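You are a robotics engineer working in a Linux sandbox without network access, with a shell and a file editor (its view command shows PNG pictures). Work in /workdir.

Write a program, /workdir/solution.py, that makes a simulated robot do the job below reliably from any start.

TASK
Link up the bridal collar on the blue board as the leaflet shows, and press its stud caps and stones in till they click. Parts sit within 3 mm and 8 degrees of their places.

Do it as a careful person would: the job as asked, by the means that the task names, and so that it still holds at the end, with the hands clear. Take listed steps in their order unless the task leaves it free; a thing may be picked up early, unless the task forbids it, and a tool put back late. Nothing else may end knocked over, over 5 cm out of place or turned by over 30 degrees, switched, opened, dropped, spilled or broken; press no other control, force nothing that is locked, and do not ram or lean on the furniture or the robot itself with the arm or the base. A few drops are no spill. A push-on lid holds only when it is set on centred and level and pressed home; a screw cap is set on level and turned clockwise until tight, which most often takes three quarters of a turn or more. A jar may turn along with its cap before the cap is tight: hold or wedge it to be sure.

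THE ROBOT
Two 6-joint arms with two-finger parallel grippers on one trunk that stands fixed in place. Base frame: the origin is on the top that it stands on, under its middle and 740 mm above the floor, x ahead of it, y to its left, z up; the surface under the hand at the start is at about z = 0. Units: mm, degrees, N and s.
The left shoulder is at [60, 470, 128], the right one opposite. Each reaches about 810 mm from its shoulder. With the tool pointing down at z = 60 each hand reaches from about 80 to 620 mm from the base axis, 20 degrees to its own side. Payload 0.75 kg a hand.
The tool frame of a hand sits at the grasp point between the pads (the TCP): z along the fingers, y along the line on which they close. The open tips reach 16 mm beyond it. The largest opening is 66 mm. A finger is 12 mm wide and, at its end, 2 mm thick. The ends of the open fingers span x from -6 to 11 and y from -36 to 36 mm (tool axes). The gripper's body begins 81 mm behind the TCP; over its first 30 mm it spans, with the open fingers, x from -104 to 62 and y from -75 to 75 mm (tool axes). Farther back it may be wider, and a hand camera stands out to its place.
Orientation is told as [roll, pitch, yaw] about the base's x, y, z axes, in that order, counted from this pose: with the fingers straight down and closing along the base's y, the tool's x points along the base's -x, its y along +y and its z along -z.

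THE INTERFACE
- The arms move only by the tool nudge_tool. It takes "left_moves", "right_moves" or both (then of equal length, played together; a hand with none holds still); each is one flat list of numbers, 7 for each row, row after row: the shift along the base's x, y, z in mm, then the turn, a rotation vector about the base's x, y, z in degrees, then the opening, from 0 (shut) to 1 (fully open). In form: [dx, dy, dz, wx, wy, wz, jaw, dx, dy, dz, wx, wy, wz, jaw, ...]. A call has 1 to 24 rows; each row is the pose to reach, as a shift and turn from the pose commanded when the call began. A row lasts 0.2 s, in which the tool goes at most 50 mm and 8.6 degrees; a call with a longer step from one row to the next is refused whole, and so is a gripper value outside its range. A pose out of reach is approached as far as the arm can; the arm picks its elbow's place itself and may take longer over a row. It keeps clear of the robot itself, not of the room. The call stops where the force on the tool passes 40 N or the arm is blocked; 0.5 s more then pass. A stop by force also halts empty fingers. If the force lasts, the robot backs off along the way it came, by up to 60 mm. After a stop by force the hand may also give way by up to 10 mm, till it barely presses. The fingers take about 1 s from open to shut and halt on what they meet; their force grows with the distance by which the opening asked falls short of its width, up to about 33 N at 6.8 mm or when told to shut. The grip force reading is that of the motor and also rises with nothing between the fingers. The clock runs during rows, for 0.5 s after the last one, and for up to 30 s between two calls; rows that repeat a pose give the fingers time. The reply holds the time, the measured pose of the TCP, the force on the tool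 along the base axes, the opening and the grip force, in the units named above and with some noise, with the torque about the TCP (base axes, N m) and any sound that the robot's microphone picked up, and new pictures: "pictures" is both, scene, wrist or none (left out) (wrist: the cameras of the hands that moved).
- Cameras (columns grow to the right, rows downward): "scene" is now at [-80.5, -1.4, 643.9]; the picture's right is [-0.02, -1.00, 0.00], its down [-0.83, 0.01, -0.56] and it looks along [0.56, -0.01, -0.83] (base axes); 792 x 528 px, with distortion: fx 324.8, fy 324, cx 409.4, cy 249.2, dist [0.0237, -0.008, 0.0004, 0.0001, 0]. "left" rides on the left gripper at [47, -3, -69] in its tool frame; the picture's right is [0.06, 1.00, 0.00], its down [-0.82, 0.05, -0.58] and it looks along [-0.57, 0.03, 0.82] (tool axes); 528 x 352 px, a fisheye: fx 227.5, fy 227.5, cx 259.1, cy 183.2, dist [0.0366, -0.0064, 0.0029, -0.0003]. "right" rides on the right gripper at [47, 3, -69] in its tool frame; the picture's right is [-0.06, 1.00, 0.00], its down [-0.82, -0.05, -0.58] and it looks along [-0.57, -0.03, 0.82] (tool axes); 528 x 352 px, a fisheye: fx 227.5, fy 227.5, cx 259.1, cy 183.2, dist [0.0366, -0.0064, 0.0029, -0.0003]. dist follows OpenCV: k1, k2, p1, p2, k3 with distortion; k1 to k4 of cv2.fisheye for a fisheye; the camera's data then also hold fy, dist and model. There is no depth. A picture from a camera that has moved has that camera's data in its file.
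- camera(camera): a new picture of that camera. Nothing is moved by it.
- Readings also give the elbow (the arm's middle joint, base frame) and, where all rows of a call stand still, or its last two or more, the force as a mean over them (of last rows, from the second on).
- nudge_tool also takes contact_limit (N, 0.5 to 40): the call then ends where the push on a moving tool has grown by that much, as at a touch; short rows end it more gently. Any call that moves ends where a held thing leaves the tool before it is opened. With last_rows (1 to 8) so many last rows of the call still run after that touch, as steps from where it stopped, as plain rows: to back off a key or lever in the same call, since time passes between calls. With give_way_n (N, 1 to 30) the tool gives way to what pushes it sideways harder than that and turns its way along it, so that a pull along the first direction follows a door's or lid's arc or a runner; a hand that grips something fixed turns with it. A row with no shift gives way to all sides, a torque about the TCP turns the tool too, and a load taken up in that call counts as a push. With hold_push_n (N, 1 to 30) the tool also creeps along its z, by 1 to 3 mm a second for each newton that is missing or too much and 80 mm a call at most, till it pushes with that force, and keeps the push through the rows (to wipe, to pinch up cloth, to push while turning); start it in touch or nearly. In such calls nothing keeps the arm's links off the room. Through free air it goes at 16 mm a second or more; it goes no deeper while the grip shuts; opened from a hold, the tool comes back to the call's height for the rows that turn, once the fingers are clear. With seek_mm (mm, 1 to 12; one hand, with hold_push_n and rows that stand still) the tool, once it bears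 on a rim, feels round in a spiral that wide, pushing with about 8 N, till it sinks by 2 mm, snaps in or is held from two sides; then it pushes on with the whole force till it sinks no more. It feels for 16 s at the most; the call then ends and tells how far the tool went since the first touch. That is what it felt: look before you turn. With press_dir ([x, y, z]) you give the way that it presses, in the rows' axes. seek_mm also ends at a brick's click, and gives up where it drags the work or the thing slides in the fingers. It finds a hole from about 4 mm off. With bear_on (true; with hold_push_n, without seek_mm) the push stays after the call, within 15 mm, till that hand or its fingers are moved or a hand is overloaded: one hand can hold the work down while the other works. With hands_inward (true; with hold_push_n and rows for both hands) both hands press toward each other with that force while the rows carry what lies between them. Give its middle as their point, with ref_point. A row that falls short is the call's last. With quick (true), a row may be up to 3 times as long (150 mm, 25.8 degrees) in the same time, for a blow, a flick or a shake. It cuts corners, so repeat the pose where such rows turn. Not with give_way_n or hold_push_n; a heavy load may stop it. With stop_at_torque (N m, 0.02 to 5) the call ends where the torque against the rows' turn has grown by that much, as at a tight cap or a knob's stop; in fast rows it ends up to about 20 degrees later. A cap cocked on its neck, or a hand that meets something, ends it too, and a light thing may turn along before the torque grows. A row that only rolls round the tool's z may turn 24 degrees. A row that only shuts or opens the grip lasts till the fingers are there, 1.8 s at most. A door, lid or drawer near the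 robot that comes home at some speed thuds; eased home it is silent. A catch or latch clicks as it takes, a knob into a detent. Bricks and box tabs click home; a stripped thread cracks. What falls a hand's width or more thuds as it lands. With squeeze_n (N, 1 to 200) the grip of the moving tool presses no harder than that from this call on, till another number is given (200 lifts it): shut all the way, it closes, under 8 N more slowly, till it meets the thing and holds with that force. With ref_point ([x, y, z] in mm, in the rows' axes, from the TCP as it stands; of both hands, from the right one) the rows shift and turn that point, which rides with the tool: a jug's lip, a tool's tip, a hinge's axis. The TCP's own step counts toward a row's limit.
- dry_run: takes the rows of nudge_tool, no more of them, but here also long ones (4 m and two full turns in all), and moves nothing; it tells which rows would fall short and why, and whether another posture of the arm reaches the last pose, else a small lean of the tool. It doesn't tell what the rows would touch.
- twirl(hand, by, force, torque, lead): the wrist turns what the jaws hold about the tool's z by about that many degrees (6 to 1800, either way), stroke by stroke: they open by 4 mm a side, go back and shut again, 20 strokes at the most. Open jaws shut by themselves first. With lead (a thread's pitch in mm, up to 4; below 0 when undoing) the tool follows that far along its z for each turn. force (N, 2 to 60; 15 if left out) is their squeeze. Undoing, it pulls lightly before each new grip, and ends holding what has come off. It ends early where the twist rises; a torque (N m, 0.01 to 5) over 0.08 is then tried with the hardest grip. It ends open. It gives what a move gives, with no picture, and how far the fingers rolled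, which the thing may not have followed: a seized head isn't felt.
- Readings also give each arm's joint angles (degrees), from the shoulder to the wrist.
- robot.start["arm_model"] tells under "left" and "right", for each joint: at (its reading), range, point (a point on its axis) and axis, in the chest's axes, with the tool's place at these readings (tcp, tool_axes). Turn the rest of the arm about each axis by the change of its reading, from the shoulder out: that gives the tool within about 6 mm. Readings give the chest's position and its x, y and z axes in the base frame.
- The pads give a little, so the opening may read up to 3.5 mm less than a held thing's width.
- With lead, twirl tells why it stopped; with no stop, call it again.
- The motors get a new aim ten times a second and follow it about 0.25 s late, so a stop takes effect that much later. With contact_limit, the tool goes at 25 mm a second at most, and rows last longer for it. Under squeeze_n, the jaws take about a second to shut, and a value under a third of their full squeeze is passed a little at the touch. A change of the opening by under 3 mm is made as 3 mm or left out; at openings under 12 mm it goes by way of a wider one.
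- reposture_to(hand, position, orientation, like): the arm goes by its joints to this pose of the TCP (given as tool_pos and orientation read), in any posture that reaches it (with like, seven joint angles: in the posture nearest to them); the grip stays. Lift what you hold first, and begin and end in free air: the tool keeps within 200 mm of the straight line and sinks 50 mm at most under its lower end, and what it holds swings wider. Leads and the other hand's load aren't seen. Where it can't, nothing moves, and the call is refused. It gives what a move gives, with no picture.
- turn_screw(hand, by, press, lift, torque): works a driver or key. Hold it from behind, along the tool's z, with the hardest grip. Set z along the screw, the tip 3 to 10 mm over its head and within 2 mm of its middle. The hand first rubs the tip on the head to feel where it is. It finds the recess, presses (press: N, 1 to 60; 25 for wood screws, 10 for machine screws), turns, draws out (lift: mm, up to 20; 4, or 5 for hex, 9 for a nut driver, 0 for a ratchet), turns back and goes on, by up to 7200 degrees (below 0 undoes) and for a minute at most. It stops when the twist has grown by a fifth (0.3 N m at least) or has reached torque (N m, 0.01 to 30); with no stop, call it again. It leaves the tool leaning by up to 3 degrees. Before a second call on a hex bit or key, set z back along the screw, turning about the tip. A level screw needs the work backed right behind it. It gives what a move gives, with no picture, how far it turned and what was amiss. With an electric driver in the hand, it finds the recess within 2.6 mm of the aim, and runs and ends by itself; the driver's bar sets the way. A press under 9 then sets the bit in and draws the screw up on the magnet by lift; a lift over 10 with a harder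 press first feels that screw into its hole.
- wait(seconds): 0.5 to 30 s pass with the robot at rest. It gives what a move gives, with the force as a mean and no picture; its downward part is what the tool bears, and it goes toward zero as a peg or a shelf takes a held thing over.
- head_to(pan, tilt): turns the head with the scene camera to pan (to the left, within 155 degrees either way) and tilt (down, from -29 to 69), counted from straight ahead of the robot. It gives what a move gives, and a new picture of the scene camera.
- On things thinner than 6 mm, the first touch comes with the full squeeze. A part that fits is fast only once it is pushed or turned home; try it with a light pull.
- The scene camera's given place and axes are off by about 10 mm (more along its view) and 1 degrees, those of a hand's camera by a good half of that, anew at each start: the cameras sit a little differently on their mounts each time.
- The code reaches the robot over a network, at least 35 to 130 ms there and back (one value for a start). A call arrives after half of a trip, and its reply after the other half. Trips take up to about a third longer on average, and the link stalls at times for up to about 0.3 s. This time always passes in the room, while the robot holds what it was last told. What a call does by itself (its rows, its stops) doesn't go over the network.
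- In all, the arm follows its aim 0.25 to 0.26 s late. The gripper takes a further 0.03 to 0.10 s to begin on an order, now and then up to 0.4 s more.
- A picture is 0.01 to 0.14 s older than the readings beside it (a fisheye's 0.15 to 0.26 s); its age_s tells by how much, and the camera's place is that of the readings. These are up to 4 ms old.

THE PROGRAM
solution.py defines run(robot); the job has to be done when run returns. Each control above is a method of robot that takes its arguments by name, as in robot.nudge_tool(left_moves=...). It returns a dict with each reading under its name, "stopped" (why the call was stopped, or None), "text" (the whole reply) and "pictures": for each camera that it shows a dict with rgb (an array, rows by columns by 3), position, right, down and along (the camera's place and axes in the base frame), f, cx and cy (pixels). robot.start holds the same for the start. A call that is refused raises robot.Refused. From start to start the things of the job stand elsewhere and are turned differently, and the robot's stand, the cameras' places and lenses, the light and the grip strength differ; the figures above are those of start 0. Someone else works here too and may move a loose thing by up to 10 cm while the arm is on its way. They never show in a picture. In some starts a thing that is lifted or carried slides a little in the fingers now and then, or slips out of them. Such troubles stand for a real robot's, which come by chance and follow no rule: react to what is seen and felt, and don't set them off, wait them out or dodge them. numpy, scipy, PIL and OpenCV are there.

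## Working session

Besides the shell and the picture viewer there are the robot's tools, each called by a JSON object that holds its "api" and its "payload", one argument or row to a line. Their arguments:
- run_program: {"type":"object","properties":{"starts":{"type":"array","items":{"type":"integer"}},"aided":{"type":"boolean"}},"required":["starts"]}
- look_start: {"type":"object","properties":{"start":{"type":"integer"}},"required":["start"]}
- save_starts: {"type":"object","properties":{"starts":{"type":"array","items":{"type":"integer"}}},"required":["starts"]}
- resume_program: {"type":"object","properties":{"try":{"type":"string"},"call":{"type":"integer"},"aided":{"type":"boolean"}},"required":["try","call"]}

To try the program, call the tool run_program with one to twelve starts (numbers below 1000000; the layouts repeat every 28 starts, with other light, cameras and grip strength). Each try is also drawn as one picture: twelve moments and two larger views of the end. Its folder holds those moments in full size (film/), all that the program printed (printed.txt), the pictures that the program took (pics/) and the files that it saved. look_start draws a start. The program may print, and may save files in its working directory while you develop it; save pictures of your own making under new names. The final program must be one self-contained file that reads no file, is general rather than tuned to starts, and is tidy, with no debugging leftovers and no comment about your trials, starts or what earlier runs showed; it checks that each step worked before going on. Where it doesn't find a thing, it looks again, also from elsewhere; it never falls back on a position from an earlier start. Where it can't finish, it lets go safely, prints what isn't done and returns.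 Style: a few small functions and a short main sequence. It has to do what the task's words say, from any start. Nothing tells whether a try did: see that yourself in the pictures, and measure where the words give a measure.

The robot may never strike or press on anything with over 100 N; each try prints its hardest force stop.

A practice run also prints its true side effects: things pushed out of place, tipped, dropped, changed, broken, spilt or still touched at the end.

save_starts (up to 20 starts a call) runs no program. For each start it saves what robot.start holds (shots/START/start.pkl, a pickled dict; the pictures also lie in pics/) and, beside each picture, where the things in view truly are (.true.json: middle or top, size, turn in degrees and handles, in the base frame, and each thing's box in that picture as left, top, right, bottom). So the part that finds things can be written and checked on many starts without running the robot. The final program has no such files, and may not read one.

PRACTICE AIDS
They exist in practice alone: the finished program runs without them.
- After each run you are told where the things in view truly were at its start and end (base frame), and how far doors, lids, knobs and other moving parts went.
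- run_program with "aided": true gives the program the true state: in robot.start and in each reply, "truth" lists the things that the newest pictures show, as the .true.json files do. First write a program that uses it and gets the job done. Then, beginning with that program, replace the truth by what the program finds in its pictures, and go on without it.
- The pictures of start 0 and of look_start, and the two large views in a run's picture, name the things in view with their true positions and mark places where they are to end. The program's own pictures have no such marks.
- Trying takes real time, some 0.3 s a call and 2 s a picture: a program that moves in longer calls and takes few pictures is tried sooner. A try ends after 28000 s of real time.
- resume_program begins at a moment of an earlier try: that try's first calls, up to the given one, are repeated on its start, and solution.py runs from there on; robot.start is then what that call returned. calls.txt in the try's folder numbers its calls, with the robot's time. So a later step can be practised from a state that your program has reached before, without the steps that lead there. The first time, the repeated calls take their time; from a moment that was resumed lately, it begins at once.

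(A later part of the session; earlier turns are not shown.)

{"api": "run_program", "payload": {
  "starts": [67,69,70,71,72,73,74,75,76,77,78,79]
}}

```text
start 67: the program ran to its end; ended at 896 s after 575 calls; force stops 0; side effects: none; picture: runs/035_start67/film.png
truly, at the start (base frame, mm): long pendant plate middle [244.0, 137.0, 6.0], turned -71.0 degrees; left end plate middle [491.0, 269.0, 5.0], turned -63.0 degrees; right end plate middle [365.0, 165.0, 5.0], turned -62.0 degrees; link plate middle [179.0, 325.0, 4.0], turned -179.0 degrees; link plate middle [243.0, 253.0, 4.0], turned 3.0 degrees; stud cap middle [424.0, -337.0, 6.0], turned 1.0 degrees; stud cap middle [592.0, -364.0, 6.0], turned 108.0 degrees; stud cap middle [264.0, -319.0, 6.0], turned -80.0 degrees; stud cap middle [351.0, -279.0, 6.0], turned 29.0 degrees; red cabochon middle [401.0, -266.0, 8.0], turned -15.0 degrees; white cabochon middle [302.0, -288.0, 7.0], turned -119.0 degrees; white cabochon middle [447.0, -394.0, 7.0], turned 38.0 degrees; green cabochon middle [515.0, -334.0, 8.0], turned -64.0 degrees; green cabochon middle [153.0, 70.0, 8.0], turned 115.0 degrees; blue cabochon middle [120.0, -342.0, 8.0], turned -163.0 degrees; blue cabochon middle [404.0, -396.0, 8.0], turned 154.0 degrees
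truly, at the end (base frame, mm): long pendant plate middle [246.0, -80.0, 22.0], turned -90.0 degrees; left end plate middle [341.0, 17.0, 21.0], turned -154.0 degrees; right end plate middle [341.0, -177.0, 21.0], turned -27.0 degrees; link plate middle [281.0, -136.0, 20.0], turned -57.0 degrees; link plate middle [281.0, -24.0, 20.0], turned -123.0 degrees; stud cap middle [305.0, -151.0, 26.0], turned 156.0 degrees; stud cap middle [306.0, -9.0, 26.0], turned -104.0 degrees; stud cap middle [277.0, -54.0, 26.0], turned -35.0 degrees; stud cap middle [277.0, -106.0, 26.0], turned 105.0 degrees; red cabochon middle [271.0, -80.0, 26.0], turned -59.0 degrees; white cabochon middle [244.0, -80.0, 25.0], turned -149.0 degrees; white cabochon middle [221.0, -80.0, 25.0], turned 54.0 degrees; green cabochon middle [285.0, -27.0, 26.0], turned 99.0 degrees; green cabochon middle [285.0, -133.0, 26.0], turned 148.0 degrees; blue cabochon middle [326.0, -170.0, 26.0], turned -128.0 degrees; blue cabochon middle [326.0, 10.0, 26.0], turned -164.0 degrees
[315] TROUBLE the stud cap was not found
[355] TROUBLE the stud cap was not found
The collar is done.
cpu 37.0

start 69: the program ran to its end; ended at 818 s after 524 calls; force stops 0; side effects: none; picture: runs/035_start69/film.png
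truly, at the start (base frame, mm): long pendant plate middle [162.0, 169.0, 6.0], turned 117.0 degrees; left end plate middle [409.0, 250.0, 5.0], turned -86.0 degrees; right end plate middle [286.0, 183.0, 5.0], turned -105.0 degrees; link plate middle [141.0, 282.0, 4.0], turned -131.0 degrees; link plate middle [257.0, 299.0, 4.0], turned 15.0 degrees; stud cap middle [360.0, -208.0, 6.0], turned 150.0 degrees; stud cap middle [115.0, 55.0, 6.0], turned -144.0 degrees; stud cap middle [262.0, -299.0, 6.0], turned 153.0 degrees; stud cap middle [396.0, -325.0, 6.0], turned -139.0 degrees; red cabochon middle [405.0, -139.0, 8.0], turned 108.0 degrees; white cabochon middle [382.0, 87.0, 7.0], turned -105.0 degrees; white cabochon middle [100.0, -138.0, 7.0], turned 178.0 degrees; green cabochon middle [233.0, -427.0, 8.0], turned 16.0 degrees; green cabochon middle [70.0, -35.0, 8.0], turned -3.0 degrees; blue cabochon middle [316.0, -288.0, 8.0], turned 144.0 degrees; blue cabochon middle [247.0, -244.0, 8.0], turned -30.0 degrees
truly, at the end (base frame, mm): long pendant plate middle [196.0, -30.0, 22.0], turned -90.0 degrees; left end plate middle [291.0, 66.0, 21.0], turned -156.0 degrees; right end plate middle [291.0, -126.0, 21.0], turned -23.0 degrees; link plate middle [229.0, -86.0, 20.0], turned -60.0 degrees; link plate middle [229.0, 26.0, 20.0], turned -121.0 degrees; stud cap middle [254.0, 42.0, 26.0], turned 128.0 degrees; stud cap middle [227.0, -56.0, 26.0], turned -53.0 degrees; stud cap middle [227.0, -3.0, 26.0], turned -176.0 degrees; stud cap middle [254.0, -103.0, 26.0], turned -57.0 degrees; red cabochon middle [221.0, -30.0, 26.0], turned -25.0 degrees; white cabochon middle [171.0, -30.0, 25.0], turned 60.0 degrees; white cabochon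 middle [194.0, -30.0, 25.0], turned 118.0 degrees; green cabochon middle [233.0, 23.0, 26.0], turned 74.0 degrees; green cabochon middle [233.0, -84.0, 26.0], turned 147.0 degrees; blue cabochon middle [275.0, 60.0, 26.0], turned 138.0 degrees; blue cabochon middle [275.0, -120.0, 26.0], turned 22.0 degrees
[346] REPLY t=549.3 ['the left tool went since the first touch: [-0.2, 2.7, -3.1]', 'stopped in row 2 (left hand): it sank and bears again, or is held from two sides; the commanded pose is now the measured one']
The collar is done.
cpu 36.5

start 70: the program ran to its end; ended at 852 s after 542 calls; force stops 0; side effects: none; picture: runs/035_start70/film.png
truly, at the start (base frame, mm): long pendant plate middle [207.0, 227.0, 6.0], turned -93.0 degrees; left end plate middle [446.0, 366.0, 5.0], turned 52.0 degrees; right end plate middle [328.0, 278.0, 5.0], turned -68.0 degrees; link plate middle [219.0, 366.0, 4.0], turned 117.0 degrees; link plate middle [61.0, 248.0, 4.0], turned 111.0 degrees; stud cap middle [335.0, -171.0, 6.0], turned 153.0 degrees; stud cap middle [105.0, -4.0, 6.0], turned -99.0 degrees; stud cap middle [289.0, -266.0, 6.0], turned -121.0 degrees; stud cap middle [200.0, -183.0, 6.0], turned 62.0 degrees; red cabochon middle [252.0, -210.0, 8.0], turned 109.0 degrees; white cabochon middle [120.0, 185.0, 7.0], turned -103.0 degrees; white cabochon middle [233.0, -401.0, 7.0], turned -152.0 degrees; green cabochon middle [72.0, 60.0, 8.0], turned 60.0 degrees; green cabochon middle [402.0, -145.0, 8.0], turned 171.0 degrees; blue cabochon middle [183.0, -239.0, 8.0], turned -101.0 degrees; blue cabochon middle [45.0, -229.0, 8.0], turned 95.0 degrees
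truly, at the end (base frame, mm): long pendant plate middle [197.0, 20.0, 22.0], turned -89.0 degrees; left end plate middle [291.0, 116.0, 21.0], turned -157.0 degrees; right end plate middle [292.0, -76.0, 21.0], turned -26.0 degrees; link plate middle [229.0, 76.0, 20.0], turned -120.0 degrees; link plate middle [232.0, -35.0, 20.0], turned -58.0 degrees; stud cap middle [254.0, 93.0, 26.0], turned 143.0 degrees; stud cap middle [227.0, 47.0, 26.0], turned 156.0 degrees; stud cap middle [228.0, -6.0, 26.0], turned -76.0 degrees; stud cap middle [256.0, -51.0, 26.0], turned 65.0 degrees; red cabochon middle [222.0, 20.0, 26.0], turned 108.0 degrees; white cabochon middle [172.0, 19.0, 25.0], turned -44.0 degrees; white cabochon middle [195.0, 20.0, 25.0], turned -166.0 degrees; green cabochon middle [236.0, -32.0, 26.0], turned 149.0 degrees; green cabochon middle [233.0, 74.0, 26.0], turned -59.0 degrees; blue cabochon middle [275.0, 110.0, 26.0], turned -143.0 degrees; blue cabochon middle [277.0, -70.0, 26.0], turned 98.0 degrees
[55] REPLY t=92.2 ['stopped in row 5 (left hand): the held thing left the tool; the commanded pose is now the measured one']
[55] TROUBLE the left arm was stopped: stopped in row 5 (left hand): the held thing left the tool; the commanded pose is now the measured one
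[405] REPLY t=633.0 ['the right tool went since the first touch: [0.3, -0.4, -0.9]', 'heard: snap', 'stopped in row 2 (right hand): it sank and bears again, or is held from two sides; the commanded pose is now the measured one']
The collar is done.
cpu 36.8

start 71: the program ran to its end; ended at 696 s after 459 calls; force stops 0; side effects: none; picture: runs/035_start71/film.png
truly, at the start (base frame, mm): long pendant plate middle [55.0, 114.0, 6.0], turned 112.0 degrees; left end plate middle [481.0, 302.0, 5.0], turned 64.0 degrees; right end plate middle [353.0, 225.0, 5.0], turned -122.0 degrees; link plate middle [113.0, 256.0, 4.0], turned -159.0 degrees; link plate middle [243.0, 272.0, 4.0], turned -88.0 degrees; stud cap middle [351.0, -202.0, 6.0], turned 4.0 degrees; stud cap middle [405.0, -2.0, 6.0], turned 111.0 degrees; stud cap middle [222.0, -387.0, 6.0], turned 87.0 degrees; stud cap middle [251.0, -223.0, 6.0], turned -98.0 degrees; red cabochon middle [330.0, -292.0, 8.0], turned -134.0 degrees; white cabochon middle [77.0, -240.0, 7.0], turned 35.0 degrees; white cabochon middle [99.0, -176.0, 7.0], turned 4.0 degrees; green cabochon middle [230.0, -302.0, 8.0], turned 80.0 degrees; green cabochon middle [407.0, -181.0, 8.0], turned 7.0 degrees; blue cabochon middle [337.0, -236.0, 8.0], turned 117.0 degrees; blue cabochon middle [434.0, -333.0, 8.0], turned 37.0 degrees
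truly, at the end (base frame, mm): long pendant plate middle [197.0, -30.0, 22.0], turned -89.0 degrees; left end plate middle [291.0, 67.0, 21.0], turned -154.0 degrees; right end plate middle [291.0, -128.0, 21.0], turned -28.0 degrees; link plate middle [232.0, -86.0, 20.0], turned -58.0 degrees; link plate middle [230.0, 26.0, 20.0], turned -122.0 degrees; stud cap middle [228.0, -56.0, 26.0], turned 34.0 degrees; stud cap middle [255.0, 42.0, 26.0], turned -179.0 degrees; stud cap middle [256.0, -102.0, 26.0], turned 120.0 degrees; stud cap middle [227.0, -3.0, 26.0], turned -82.0 degrees; red cabochon middle [222.0, -30.0, 26.0], turned -119.0 degrees; white cabochon middle [195.0, -30.0, 25.0], turned -39.0 degrees; white cabochon middle [172.0, -31.0, 25.0], turned -72.0 degrees; green cabochon middle [236.0, -83.0, 26.0], turned 140.0 degrees; green cabochon middle [234.0, 23.0, 26.0], turned 80.0 degrees; blue cabochon middle [276.0, -121.0, 26.0], turned -166.0 degrees; blue cabochon middle [276.0, 60.0, 26.0], turned 107.0 degrees
[127] REPLY t=222.3 ['the left tool went since the first touch: [-1.2, -0.5, -3.7]']
The collar is done.
cpu 31.8

start 72: the program ran to its end; ended at 710 s after 471 calls; force stops 0; side effects: none; picture: runs/035_start72/film.png
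truly, at the start (base frame, mm): long pendant plate middle [281.0, 117.0, 6.0], turned -87.0 degrees; left end plate middle [489.0, 229.0, 5.0], turned -78.0 degrees; right end plate middle [353.0, 249.0, 5.0], turned 139.0 degrees; link plate middle [127.0, 278.0, 4.0], turned 44.0 degrees; link plate middle [237.0, 211.0, 4.0], turned -94.0 degrees; stud cap middle [268.0, -339.0, 6.0], turned -23.0 degrees; stud cap middle [446.0, -230.0, 6.0], turned 56.0 degrees; stud cap middle [329.0, -457.0, 6.0], turned -4.0 degrees; stud cap middle [76.0, -309.0, 6.0], turned 28.0 degrees; red cabochon middle [232.0, -478.0, 8.0], turned 110.0 degrees; white cabochon middle [145.0, -185.0, 7.0], turned -23.0 degrees; white cabochon middle [291.0, -373.0, 7.0], turned 18.0 degrees; green cabochon middle [384.0, -247.0, 8.0], turned 91.0 degrees; green cabochon middle [50.0, -189.0, 8.0], turned 49.0 degrees; blue cabochon middle [376.0, -420.0, 8.0], turned 31.0 degrees; blue cabochon middle [288.0, -435.0, 8.0], turned 31.0 degrees
truly, at the end (base frame, mm): long pendant plate middle [247.0, -80.0, 22.0], turned -89.0 degrees; left end plate middle [341.0, 17.0, 21.0], turned -154.0 degrees; right end plate middle [341.0, -177.0, 21.0], turned -28.0 degrees; link plate middle [281.0, -136.0, 20.0], turned -58.0 degrees; link plate middle [281.0, -24.0, 20.0], turned -123.0 degrees; stud cap middle [278.0, -106.0, 26.0], turned 37.0 degrees; stud cap middle [306.0, -9.0, 26.0], turned -8.0 degrees; stud cap middle [307.0, -151.0, 26.0], turned 43.0 degrees; stud cap middle [277.0, -53.0, 26.0], turned 15.0 degrees; red cabochon middle [272.0, -80.0, 26.0], turned -114.0 degrees; white cabochon middle [222.0, -80.0, 25.0], turned -82.0 degrees; white cabochon middle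 [245.0, -80.0, 25.0], turned 5.0 degrees; green cabochon middle [285.0, -27.0, 26.0], turned 88.0 degrees; green cabochon middle [285.0, -133.0, 26.0], turned 66.0 degrees; blue cabochon middle [326.0, 10.0, 26.0], turned 87.0 degrees; blue cabochon middle [326.0, -170.0, 26.0], turned 124.0 degrees
The collar is done.
cpu 32.5

start 73: the program ran to its end; ended at 901 s after 600 calls; force stops 0; side effects: none; picture: runs/035_start73/film.png
truly, at the start (base frame, mm): long pendant plate middle [280.0, 168.0, 6.0], turned 179.0 degrees; left end plate middle [510.0, 272.0, 5.0], turned -102.0 degrees; right end plate middle [411.0, 222.0, 5.0], turned -81.0 degrees; link plate middle [61.0, 127.0, 4.0], turned -11.0 degrees; link plate middle [183.0, 257.0, 4.0], turned -17.0 degrees; stud cap middle [272.0, -229.0, 6.0], turned -64.0 degrees; stud cap middle [387.0, -203.0, 6.0], turned 160.0 degrees; stud cap middle [349.0, -252.0, 6.0], turned -66.0 degrees; stud cap middle [95.0, -21.0, 6.0], turned 132.0 degrees; red cabochon middle [169.0, -261.0, 8.0], turned 23.0 degrees; white cabochon middle [343.0, -296.0, 7.0], turned 157.0 degrees; white cabochon middle [329.0, -179.0, 7.0], turned -112.0 degrees; green cabochon middle [247.0, -419.0, 8.0], turned 7.0 degrees; green cabochon middle [409.0, -436.0, 8.0], turned 1.0 degrees; blue cabochon middle [443.0, -198.0, 8.0], turned 167.0 degrees; blue cabochon middle [236.0, -198.0, 8.0], turned 28.0 degrees
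truly, at the end (base frame, mm): long pendant plate middle [247.0, -30.0, 22.0], turned -91.0 degrees; left end plate middle [341.0, 68.0, 21.0], turned -151.0 degrees; right end plate middle [341.0, -127.0, 21.0], turned -24.0 degrees; link plate middle [280.0, -86.0, 20.0], turned -60.0 degrees; link plate middle [283.0, 25.0, 20.0], turned -123.0 degrees; stud cap middle [278.0, -57.0, 26.0], turned -170.0 degrees; stud cap middle [307.0, 41.0, 26.0], turned 175.0 degrees; stud cap middle [305.0, -102.0, 26.0], turned -166.0 degrees; stud cap middle [278.0, -4.0, 26.0], turned 26.0 degrees; red cabochon middle [272.0, -30.0, 26.0], turned -84.0 degrees; white cabochon middle [245.0, -30.0, 25.0], turned 127.0 degrees; white cabochon middle [222.0, -29.0, 25.0], turned -9.0 degrees; green cabochon middle [284.0, -83.0, 26.0], turned 96.0 degrees; green cabochon middle [287.0, 23.0, 26.0], turned 58.0 degrees; blue cabochon middle [326.0, 60.0, 26.0], turned 105.0 degrees; blue cabochon middle [325.0, -120.0, 26.0], turned 79.0 degrees
[55] TROUBLE the pendant plate is no longer there
[236] REPLY t=362.5 ['the right tool went since the first touch: [-0.1, -1.3, -4.9]', 'heard: snap', 'stopped in row 2 (right hand): it sank and bears again, or is held from two sides; the commanded pose is now the measured one']
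[416] REPLY t=627.2 ['the right tool went since the first touch: [1.3, -1.7, -4.4]']
[587] REPLY t=882.0 ['the right tool went since the first touch: [0.5, -1.7, 0.3]']
The collar is done.
cpu 39.5

start 74: the program ran to its end; ended at 758 s after 494 calls; force stops 0; side effects: none; picture: runs/035_start74/film.png
truly, at the start (base frame, mm): long pendant plate middle [95.0, 97.0, 6.0], turned 50.0 degrees; left end plate middle [484.0, 272.0, 5.0], turned -9.0 degrees; right end plate middle [338.0, 164.0, 5.0], turned -93.0 degrees; link plate middle [203.0, 238.0, 4.0], turned 153.0 degrees; link plate middle [216.0, 128.0, 4.0], turned -145.0 degrees; stud cap middle [149.0, -13.0, 6.0], turned -136.0 degrees; stud cap middle [82.0, -130.0, 6.0], turned -95.0 degrees; stud cap middle [36.0, -335.0, 6.0], turned 180.0 degrees; stud cap middle [307.0, -246.0, 6.0], turned 91.0 degrees; red cabochon middle [448.0, -299.0, 8.0], turned -15.0 degrees; white cabochon middle [311.0, -291.0, 7.0], turned 77.0 degrees; white cabochon middle [293.0, -442.0, 7.0], turned 61.0 degrees; green cabochon middle [148.0, -123.0, 8.0], turned 118.0 degrees; green cabochon middle [454.0, -132.0, 8.0], turned 108.0 degrees; blue cabochon middle [177.0, -281.0, 8.0], turned 61.0 degrees; blue cabochon middle [324.0, -401.0, 8.0], turned -78.0 degrees
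truly, at the end (base frame, mm): long pendant plate middle [246.0, -81.0, 22.0], turned -91.0 degrees; left end plate middle [341.0, 16.0, 21.0], turned -154.0 degrees; right end plate middle [341.0, -177.0, 21.0], turned -23.0 degrees; link plate middle [279.0, -137.0, 20.0], turned -59.0 degrees; link plate middle [280.0, -26.0, 20.0], turned -121.0 degrees; stud cap middle [277.0, -55.0, 27.0], turned -150.0 degrees; stud cap middle [277.0, -108.0, 26.0], turned -35.0 degrees; stud cap middle [304.0, -153.0, 26.0], turned 142.0 degrees; stud cap middle [305.0, -9.0, 26.0], turned 102.0 degrees; red cabochon middle [271.0, -81.0, 26.0], turned 149.0 degrees; white cabochon middle [244.0, -81.0, 25.0], turned 51.0 degrees; white cabochon middle [221.0, -80.0, 25.0], turned 61.0 degrees; green cabochon middle [283.0, -135.0, 26.0], turned 149.0 degrees; green cabochon middle [285.0, -28.0, 26.0], turned 1.0 degrees; blue cabochon middle [325.0, -170.0, 26.0], turned 111.0 degrees; blue cabochon middle [326.0, 10.0, 26.0], turned -23.0 degrees
[67] REPLY t=123.4 ['the right tool went since the first touch: [-2.3, -0.1, -2.3]', 'stopped in row 2 (right hand): it sank and bears again, or is held from two sides; the commanded pose is now the measured one']
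[325] REPLY t=504.1 ['the right tool went since the first touch: [-2.3, -1.5, -3.5]']
[352] REPLY t=554.9 ['the right tool went since the first touch: [-1.7, -1.3, -3.8]']
The collar is done.
cpu 32.5

start 75: the program ran to its end; ended at 823 s after 550 calls; force stops 0; side effects: none; picture: runs/035_start75/film.png
truly, at the start (base frame, mm): long pendant plate middle [216.0, 160.0, 6.0], turned 118.0 degrees; left end plate middle [450.0, 264.0, 5.0], turned 149.0 degrees; right end plate middle [322.0, 217.0, 5.0], turned -84.0 degrees; link plate middle [95.0, 254.0, 4.0], turned -95.0 degrees; link plate middle [183.0, 273.0, 4.0], turned -7.0 degrees; stud cap middle [438.0, -298.0, 6.0], turned -73.0 degrees; stud cap middle [101.0, 3.0, 6.0], turned -168.0 degrees; stud cap middle [405.0, -206.0, 6.0], turned -119.0 degrees; stud cap middle [393.0, -349.0, 6.0], turned -106.0 degrees; red cabochon middle [120.0, -260.0, 8.0], turned 122.0 degrees; white cabochon middle [10.0, -301.0, 7.0], turned 139.0 degrees; white cabochon middle [248.0, -451.0, 7.0], turned -155.0 degrees; green cabochon middle [361.0, -205.0, 8.0], turned -131.0 degrees; green cabochon middle [82.0, -115.0, 8.0], turned -111.0 degrees; blue cabochon middle [234.0, -241.0, 8.0], turned -128.0 degrees; blue cabochon middle [419.0, -139.0, 8.0], turned -178.0 degrees
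truly, at the end (base frame, mm): long pendant plate middle [196.0, -30.0, 22.0], turned -91.0 degrees; left end plate middle [291.0, 66.0, 21.0], turned -152.0 degrees; right end plate middle [291.0, -127.0, 21.0], turned -25.0 degrees; link plate middle [230.0, -87.0, 20.0], turned -58.0 degrees; link plate middle [231.0, 24.0, 20.0], turned -123.0 degrees; stud cap middle [256.0, 40.0, 27.0], turned -44.0 degrees; stud cap middle [228.0, -5.0, 26.0], turned -92.0 degrees; stud cap middle [227.0, -57.0, 26.0], turned -28.0 degrees; stud cap middle [255.0, -102.0, 26.0], turned -56.0 degrees; red cabochon middle [221.0, -31.0, 26.0], turned -180.0 degrees; white cabochon middle [194.0, -30.0, 25.0], turned 33.0 degrees; white cabochon middle [171.0, -30.0, 25.0], turned -156.0 degrees; green cabochon middle [236.0, 21.0, 26.0], turned -149.0 degrees; green cabochon middle [234.0, -84.0, 26.0], turned -49.0 degrees; blue cabochon middle [276.0, -121.0, 26.0], turned -78.0 degrees; blue cabochon middle [276.0, 59.0, 26.0], turned -30.0 degrees
[213] REPLY t=342.6 ['the left tool went since the first touch: [-2.6, 0.4, -6.4]', 'stopped in row 2 (left hand): it sank and bears again, or is held from two sides; the commanded pose is now the measured one']
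[413] REPLY t=623.8 ['the right tool went since the first touch: [-0.5, 0.0, -4.2]', 'heard: snap', 'stopped in row 2 (right hand): it sank and bears again, or is held from two sides; the commanded pose is now the measured one']
[471] REPLY t=714.9 ['the left tool went since the first touch: [2.0, 0.0, -2.0]', 'stopped in row 2 (left hand): it sank and bears again, or is held from two sides; the commanded pose is now the measured one']
The collar is done.
cpu 35.3

start 76: the program ran to its end; ended at 768 s after 498 calls; force stops 0; side effects: none; picture: runs/035_start76/film.png
truly, at the start (base frame, mm): long pendant plate middle [227.0, 224.0, 6.0], turned -91.0 degrees; left end plate middle [435.0, 401.0, 5.0], turned -71.0 degrees; right end plate middle [360.0, 223.0, 5.0], turned -108.0 degrees; link plate middle [50.0, 216.0, 4.0], turned 90.0 degrees; link plate middle [182.0, 376.0, 4.0], turned 4.0 degrees; stud cap middle [351.0, -196.0, 6.0], turned 89.0 degrees; stud cap middle [223.0, -131.0, 6.0], turned 53.0 degrees; stud cap middle [303.0, -145.0, 6.0], turned 129.0 degrees; stud cap middle [65.0, -158.0, 6.0], turned -74.0 degrees; red cabochon middle [294.0, -201.0, 8.0], turned -50.0 degrees; white cabochon middle [375.0, -164.0, 7.0], turned 143.0 degrees; white cabochon middle [401.0, -403.0, 7.0], turned -99.0 degrees; green cabochon middle [143.0, -235.0, 8.0], turned -97.0 degrees; green cabochon middle [54.0, -271.0, 8.0], turned 14.0 degrees; blue cabochon middle [94.0, -86.0, 8.0], turned -151.0 degrees; blue cabochon middle [392.0, 99.0, 8.0], turned 110.0 degrees
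truly, at the end (base frame, mm): long pendant plate middle [197.0, 20.0, 22.0], turned -90.0 degrees; left end plate middle [291.0, 117.0, 21.0], turned -155.0 degrees; right end plate middle [291.0, -77.0, 21.0], turned -26.0 degrees; link plate middle [230.0, 77.0, 20.0], turned -122.0 degrees; link plate middle [230.0, -36.0, 20.0], turned -59.0 degrees; stud cap middle [255.0, 92.0, 26.0], turned 72.0 degrees; stud cap middle [255.0, -52.0, 26.0], turned -151.0 degrees; stud cap middle [228.0, -6.0, 26.0], turned 160.0 degrees; stud cap middle [227.0, 47.0, 26.0], turned -104.0 degrees; red cabochon middle [222.0, 21.0, 26.0], turned -49.0 degrees; white cabochon middle [195.0, 20.0, 25.0], turned 54.0 degrees; white cabochon middle [172.0, 20.0, 25.0], turned -99.0 degrees; green cabochon middle [234.0, 74.0, 26.0], turned -141.0 degrees; green cabochon middle [235.0, -33.0, 26.0], turned 31.0 degrees; blue cabochon middle [276.0, 110.0, 26.0], turned 176.0 degrees; blue cabochon middle [276.0, -71.0, 26.0], turned -62.0 degrees
[389] REPLY t=613.0 ['the right tool went since the first touch: [1.6, 1.0, -3.2]']
The collar is done.
cpu 35.8

start 77: the program ran to its end; ended at 830 s after 532 calls; force stops 0; side effects: none; picture: runs/035_start77/film.png
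truly, at the start (base frame, mm): long pendant plate middle [275.0, 128.0, 6.0], turned 75.0 degrees; left end plate middle [583.0, 170.0, 5.0], turned 49.0 degrees; right end plate middle [394.0, 138.0, 5.0], turned -95.0 degrees; link plate middle [37.0, 111.0, 4.0], turned 29.0 degrees; link plate middle [114.0, -43.0, 4.0], turned 124.0 degrees; stud cap middle [356.0, -412.0, 6.0], turned 162.0 degrees; stud cap middle [240.0, -391.0, 6.0], turned 132.0 degrees; stud cap middle [527.0, -362.0, 6.0], turned 147.0 degrees; stud cap middle [353.0, -456.0, 6.0], turned 32.0 degrees; red cabochon middle [332.0, -241.0, 8.0], turned -84.0 degrees; white cabochon middle [347.0, -497.0, 7.0], turned -116.0 degrees; white cabochon middle [200.0, -390.0, 7.0], turned 80.0 degrees; green cabochon middle [507.0, -414.0, 8.0], turned 165.0 degrees; green cabochon middle [329.0, -312.0, 8.0], turned 137.0 degrees; blue cabochon middle [256.0, -329.0, 8.0], turned 75.0 degrees; blue cabochon middle [20.0, -332.0, 8.0], turned 82.0 degrees
truly, at the end (base frame, mm): long pendant plate middle [246.0, -80.0, 22.0], turned -91.0 degrees; left end plate middle [341.0, 16.0, 21.0], turned -154.0 degrees; right end plate middle [341.0, -176.0, 21.0], turned -23.0 degrees; link plate middle [279.0, -137.0, 20.0], turned -59.0 degrees; link plate middle [281.0, -25.0, 20.0], turned -122.0 degrees; stud cap middle [277.0, -107.0, 26.0], turned -108.0 degrees; stud cap middle [278.0, -54.0, 26.0], turned 177.0 degrees; stud cap middle [306.0, -9.0, 26.0], turned -65.0 degrees; stud cap middle [304.0, -153.0, 26.0], turned 85.0 degrees; red cabochon middle [271.0, -81.0, 26.0], turned 141.0 degrees; white cabochon middle [221.0, -80.0, 25.0], turned -102.0 degrees; white cabochon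 middle [244.0, -80.0, 25.0], turned 50.0 degrees; green cabochon middle [285.0, -28.0, 26.0], turned -32.0 degrees; green cabochon middle [283.0, -134.0, 26.0], turned -132.0 degrees; blue cabochon middle [326.0, 9.0, 26.0], turned 102.0 degrees; blue cabochon middle [325.0, -170.0, 26.0], turned 75.0 degrees
[85] REPLY t=152.8 ['the right tool went since the first touch: [-2.7, -0.1, -2.3]']
The collar is done.
cpu 35.3

start 78: the program ran to its end; ended at 785 s after 529 calls; force stops 0; side effects: none; picture: runs/035_start78/film.png
truly, at the start (base frame, mm): long pendant plate middle [323.0, 111.0, 6.0], turned -98.0 degrees; left end plate middle [439.0, 250.0, 5.0], turned -87.0 degrees; right end plate middle [319.0, 215.0, 5.0], turned 179.0 degrees; link plate middle [94.0, 265.0, 4.0], turned 18.0 degrees; link plate middle [150.0, 148.0, 4.0], turned 157.0 degrees; stud cap middle [420.0, -266.0, 6.0], turned 50.0 degrees; stud cap middle [420.0, -413.0, 6.0], turned -173.0 degrees; stud cap middle [263.0, -285.0, 6.0], turned -139.0 degrees; stud cap middle [154.0, -70.0, 6.0], turned -129.0 degrees; red cabochon middle [345.0, -287.0, 8.0], turned -174.0 degrees; white cabochon middle [120.0, -286.0, 7.0], turned 106.0 degrees; white cabochon middle [335.0, -403.0, 7.0], turned 46.0 degrees; green cabochon middle [246.0, -466.0, 8.0], turned -41.0 degrees; green cabochon middle [199.0, -454.0, 8.0], turned -163.0 degrees; blue cabochon middle [347.0, -240.0, 8.0], turned 31.0 degrees; blue cabochon middle [203.0, -254.0, 8.0], turned -30.0 degrees
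truly, at the end (base frame, mm): long pendant plate middle [246.0, -81.0, 22.0], turned -91.0 degrees; left end plate middle [341.0, 16.0, 21.0], turned -155.0 degrees; right end plate middle [341.0, -176.0, 21.0], turned -23.0 degrees; link plate middle [279.0, -137.0, 20.0], turned -59.0 degrees; link plate middle [280.0, -25.0, 20.0], turned -121.0 degrees; stud cap middle [304.0, -153.0, 26.0], turned 13.0 degrees; stud cap middle [305.0, -9.0, 26.0], turned -120.0 degrees; stud cap middle [277.0, -108.0, 26.0], turned -95.0 degrees; stud cap middle [277.0, -55.0, 26.0], turned -129.0 degrees; red cabochon middle [271.0, -81.0, 26.0], turned 110.0 degrees; white cabochon middle [221.0, -80.0, 25.0], turned 38.0 degrees; white cabochon middle [244.0, -81.0, 25.0], turned 29.0 degrees; green cabochon middle [284.0, -28.0, 26.0], turned 17.0 degrees; green cabochon middle [283.0, -135.0, 26.0], turned -57.0 degrees; blue cabochon middle [325.0, 10.0, 26.0], turned 10.0 degrees; blue cabochon middle [325.0, -170.0, 26.0], turned 23.0 degrees
[148] REPLY t=241.9 ['the left tool went since the first touch: [-0.2, 3.5, -2.9]', 'stopped in row 2 (left hand): it sank and bears again, or is held from two sides; the commanded pose is now the measured one']
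[343] REPLY t=527.5 ['the right tool went since the first touch: [-0.3, -2.0, -1.7]', 'stopped in row 2 (right hand): it sank and bears again, or is held from two sides; the commanded pose is now the measured one']
[376] REPLY t=581.0 ['the right tool went since the first touch: [-2.5, 0.0, -4.5]', 'stopped in row 2 (right hand): it sank and bears again, or is held from two sides; the commanded pose is now the measured one']
The collar is done.
cpu 33.1

start 79: the program ran to its end; ended at 894 s after 605 calls; force stops 0; side effects: none; picture: runs/035_start79/film.png
truly, at the start (base frame, mm): long pendant plate middle [273.0, 167.0, 6.0], turned 88.0 degrees; left end plate middle [449.0, 272.0, 5.0], turned -128.0 degrees; right end plate middle [-14.0, 147.0, 5.0], turned -178.0 degrees; link plate middle [103.0, 211.0, 4.0], turned -13.0 degrees; link plate middle [316.0, 278.0, 4.0], turned -86.0 degrees; stud cap middle [176.0, -185.0, 6.0], turned 163.0 degrees; stud cap middle [403.0, -96.0, 6.0], turned -48.0 degrees; stud cap middle [254.0, -230.0, 6.0], turned 85.0 degrees; stud cap middle [329.0, -399.0, 6.0], turned 53.0 degrees; red cabochon middle [400.0, -151.0, 8.0], turned -39.0 degrees; white cabochon middle [15.0, -205.0, 7.0], turned -93.0 degrees; white cabochon middle [267.0, -366.0, 7.0], turned -96.0 degrees; green cabochon middle [162.0, -243.0, 8.0], turned 173.0 degrees; green cabochon middle [432.0, -329.0, 8.0], turned -45.0 degrees; blue cabochon middle [100.0, -367.0, 8.0], turned 145.0 degrees; blue cabochon middle [362.0, 145.0, 8.0], turned 12.0 degrees
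truly, at the end (base frame, mm): long pendant plate middle [197.0, -30.0, 22.0], turned -91.0 degrees; left end plate middle [291.0, 67.0, 21.0], turned -153.0 degrees; right end plate middle [291.0, -126.0, 21.0], turned -23.0 degrees; link plate middle [229.0, -87.0, 20.0], turned -59.0 degrees; link plate middle [231.0, 24.0, 20.0], turned -121.0 degrees; stud cap middle [228.0, -4.0, 26.0], turned 161.0 degrees; stud cap middle [256.0, 41.0, 26.0], turned 95.0 degrees; stud cap middle [227.0, -57.0, 26.0], turned 113.0 degrees; stud cap middle [254.0, -103.0, 26.0], turned 104.0 degrees; red cabochon middle [222.0, -31.0, 26.0], turned 94.0 degrees; white cabochon middle [172.0, -30.0, 25.0], turned -168.0 degrees; white cabochon middle [195.0, -30.0, 25.0], turned -109.0 degrees; green cabochon middle [234.0, -84.0, 26.0], turned -142.0 degrees; green cabochon middle [235.0, 22.0, 26.0], turned 28.0 degrees; blue cabochon middle [275.0, -120.0, 26.0], turned -179.0 degrees; blue cabochon middle [276.0, 60.0, 26.0], turned 65.0 degrees
[58] REPLY t=95.3 ['stopped in row 16 (left hand): the held thing left the tool; the commanded pose is now the measured one']
[58] TROUBLE the left arm was stopped: stopped in row 16 (left hand): the held thing left the tool; the commanded pose is now the measured one
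[219] REPLY t=338.0 ['stopped in row 8 (left hand): the held thing left the tool; the commanded pose is now the measured one']
[219] TROUBLE the left arm was stopped: stopped in row 8 (left hand): the held thing left the tool; the commanded pose is now the measured one
[367] REPLY t=553.5 ['the right tool went since the first touch: [-1.2, -2.3, -2.5]', 'stopped in row 2 (right hand): it sank and bears again, or is held from two sides; the commanded pose is now the measured one']
[445] REPLY t=671.8 ["right hand out of reach, approached as far as the arm can: row 3 (row 3: the arm would meet the robot's body; short by 9.0 mm and 0.0 degrees)"]
[447] REPLY t=673.4 ["right hand out of reach, approached as far as the arm can: row 1 (row 1: the arm would meet the robot's body; short by 9.0 mm and 0.0 degrees)"]
[449] REPLY t=675.0 ["right hand out of reach, approached as far as the arm can: row 1 (row 1: the arm would meet the robot's body; short by 6.0 mm and 0.0 degrees)"]
[452] REPLY t=677.5 ["right hand out of reach, approached as far as the arm can: row 1 (row 1: the arm would meet the robot's body; short by 5.0 mm and 2.0 degrees)"]
[494] TROUBLE the blue stone is no longer there
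[532] REPLY t=793.9 ['the left tool went since the first touch: [-1.8, 2.6, -2.4]', 'stopped in row 2 (left hand): it sank and bears again, or is held from two sides; the commanded pose is now the measured one']
The collar is done.
cpu 36.1
```

```bash
cd /workdir && sed -n '/^\[27[0-9]\]/,/^\[385\]/p' runs/035_start67/notes.txt | cut -c1-170 | grep -v "refresh\|studs apart\|bear\|stud cap \[\]" | head -40; echo; sed -n '/^\[43[5-9]\]/,/^\[505\]/p' runs/035_start79/notes.txt | cut -c1-170 | grep -v "refresh\|studs apart\|bear" | head -50
```

```text
[271] land [0. 0.] [-0.28  0.42  1.23  0.05 -0.06 -0.06] [1.1 1.9 2.7]
[275]   t=429.0 ['heard: snap']
[279] loose stud cap [(np.float32(1.0), 594.0, -343.0, 0.0)]
[279] plan stud cap right 3.48 lean 0.0 direct
[286] loose stud cap [(np.float32(0.99), 594.0, -342.0, 0.0)]
[287] loose stud cap [(np.float32(1.0), 594.0, -342.0, 0.0)]
[293] loose stud cap [(np.float32(0.94), 597.0, -342.0, 0.0)]
[293] plan stud cap right 3.77 lean 0.0 direct
[315] TROUBLE the stud cap was not found
[319] stray [(array([ 404., -173.,   25.]), np.float32(0.18)), (array([404.,  51.,  25.]), np.float32(0.17)), (array([239.,  42.,  25.]), np.float32(0.17))]
[320] loose stud cap [(np.float32(0.98), 594.0, -343.0, 0.0)]
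[320] plan stud cap right 3.48 lean 0.0 direct
[327] loose stud cap [(np.float32(0.99), 594.0, -343.0, 0.0)]
[328] loose stud cap [(np.float32(1.0), 594.0, -342.0, 0.0)]
[334] loose stud cap [(np.float32(1.05), 597.0, -342.0, 0.0)]
[334] plan stud cap right 3.77 lean 0.0 direct
[355] TROUBLE the stud cap was not found
[359] stray [(array([256., -43.,  25.]), np.float32(0.17)), (array([ 346., -186.,   25.]), np.float32(0.17)), (array([ 348., -108.,   25.]), np.float32(0.17))]
[360] loose stud cap [(np.float32(1.02), 594.0, -342.0, 0.0)]
[360] plan stud cap right 4.86 lean 10.0 direct
[363] loose stud cap [(np.float32(1.14), 596.0, -341.0, 0.0)]
[363] loose stud cap [(np.float32(1.14), 596.0, -341.0, 0.0)]
[363] measure stud cap [ 596.93 -342.25    0.      0.      0.      0.  ] 1.0 0.0
[363] plan stud cap right 3.49 lean 0.0 direct
[367] measure stud cap [ 596.58 -342.25    0.      0.      0.      0.  ] 0.97 0.0
[370] at grasp [-0.12 -0.9  -0.12 -0.17  0.21  0.41]
[371] in hand stud cap [ 0.17 -0.06  0.08 -0.   -0.    0.  ] 0.93 11.2
[376] in hand stud cap [-0.19 -0.12 -0.03  0.   -0.   -0.  ] 0.63 11.2
[378] in hand stud cap [-0.06  0.18 -0.02  0.   -0.   -0.  ] 0.36 11.2
[380] land [0. 0.] [ 0.48  0.16  2.29 -0.05  0.01  0.07] [0.5 1.8 3.2]
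[384]   t=621.7 ['heard: snap']

[435]   t=655.2 ['heard: snap']
[439] loose blue stone [(np.float32(2.02), 109.0, -362.0, 0.0), (np.float32(1.91), 376.0, 150.0, 0.0)]
[439] plan blue stone right 43.68 lean 35.0 relay
[441] loose blue stone [(np.float32(1.98), 110.0, -362.0, 0.0)]
[441] loose blue stone [(np.float32(1.98), 110.0, -362.0, 0.0)]
[441] measure blue stone [ 110.7 -360.7    0.     0.     0.     0. ] 0.77 0.0
[441] plan blue stone right 28.83 lean 35.0 relay
[444] measure blue stone [ 110.54 -360.49    0.      0.      0.      0.  ] 0.77 0.0
[445] REPLY t=671.8 ["right hand out of reach, approached as far as the arm can: row 3 (row 3: the arm would meet the robot's body; short by 9.0 mm and 0.0 degrees)"]
[447] REPLY t=673.4 ["right hand out of reach, approached as far as the arm can: row 1 (row 1: the arm would meet the robot's body; short by 9.0 mm and 0.0 degrees)"]
[449] REPLY t=675.0 ["right hand out of reach, approached as far as the arm can: row 1 (row 1: the arm would meet the robot's body; short by 6.0 mm and 0.0 degrees)"]
[452] REPLY t=677.5 ["right hand out of reach, approached as far as the arm can: row 1 (row 1: the arm would meet the robot's body; short by 5.0 mm and 2.0 degrees)"]
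[456] at grasp [-1.1  -0.6  -0.07 -0.14  0.73 -0.08]
[457] in hand blue stone [-0.1   0.04 -0.09  0.    0.    0.  ] 0.97 13.8
[465] plan blue stone right 0.33 lean 0.0 direct
[467] loose blue stone [(np.float32(0.99), 203.0, -114.0, 16.0)]
[467] loose blue stone [(np.float32(0.99), 203.0, -114.0, 16.0)]
[467] measure blue stone [ 202.95 -114.12   16.      0.      0.      0.  ] 1.0 0.0
[467] plan blue stone right 0.33 lean 0.0 direct
[469] measure blue stone [ 203.71 -114.16   16.      0.      0.      0.  ] 1.0 0.0
[471] at grasp [-0.78  1.17  1.12 -0.17 -0.03 -0.31]
[472] in hand blue stone [ 0.41 -0.11  0.03  0.    0.   -0.  ] 0.83 13.8
[477] in hand blue stone [-0.3   0.49 -0.07 -0.    0.    0.  ] 0.65 13.8
[479] in hand blue stone [ 0.11 -0.08 -0.05  0.    0.    0.  ] 1.0 13.8
[481] land [0. 0.] [ 0.66  0.56  1.56 -0.1   0.12  0.11] [2.4 0.1 5.2]
[486]   t=718.1 ['heard: snap']
[489] loose blue stone [(np.float32(1.95), 378.0, 150.0, 0.0)]
[489] plan blue stone left 0.47 lean 0.0 direct
[491] loose blue stone [(np.float32(1.65), 378.0, 148.0, 0.0)]
[491] loose blue stone [(np.float32(1.65), 378.0, 148.0, 0.0)]
[491] measure blue stone [378.05 149.14   0.     0.     0.     0.  ] 0.95 0.0
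[491] plan blue stone left 0.47 lean 0.0 direct
[494] measure blue stone [378.05 149.14   0.     0.     0.     0.  ] 0.0 0.0
[494] TROUBLE the blue stone is no longer there
[500] stray [(array([368., -12.,  25.]), np.float32(0.19)), (array([ 347., -149.,   25.]), np.float32(0.19)), (array([268.,  83.,  25.]), np.float32(0.18))]
[500] plan blue stone left 0.47 lean 0.0 direct
[502] loose blue stone []
[502] loose blue stone []
[504] loose blue stone [(np.float32(1.97), 410.0, 221.0, 0.0)]
[504] plan blue stone left 0.68 lean 0.0 direct
[507] loose blue stone [(np.float32(1.42), 411.0, 220.0, 0.0)]
[507] loose blue stone [(np.float32(1.42), 411.0, 220.0, 0.0)]
[507] measure blue stone [411.81 221.04   0.     0.     0.     0.  ] 1.0 0.0
[507] plan blue stone left 0.71 lean 0.0 direct
[512] measure blue stone [411.85 220.94   0.     0.     0.     0.  ] 1.0 0.0
[516] at grasp [-0.27  0.5   0.92  0.01  0.11  0.22]
[517] in hand blue stone [ 0.26 -0.15 -0.07 -0.    0.    0.  ] 1.0 13.8
[522] in hand blue stone [ 0.06 -0.05  0.01 -0.    0.    0.  ] 0.2 13.8
[527] in hand blue stone [ 0.1   0.04 -0.   -0.   -0.    0.  ] 0.63 13.8
[530] land [0. 0.] [ 0.26 -0.    4.   -0.22 -0.03  0.19] [-1.1  0.6  6.3]
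```

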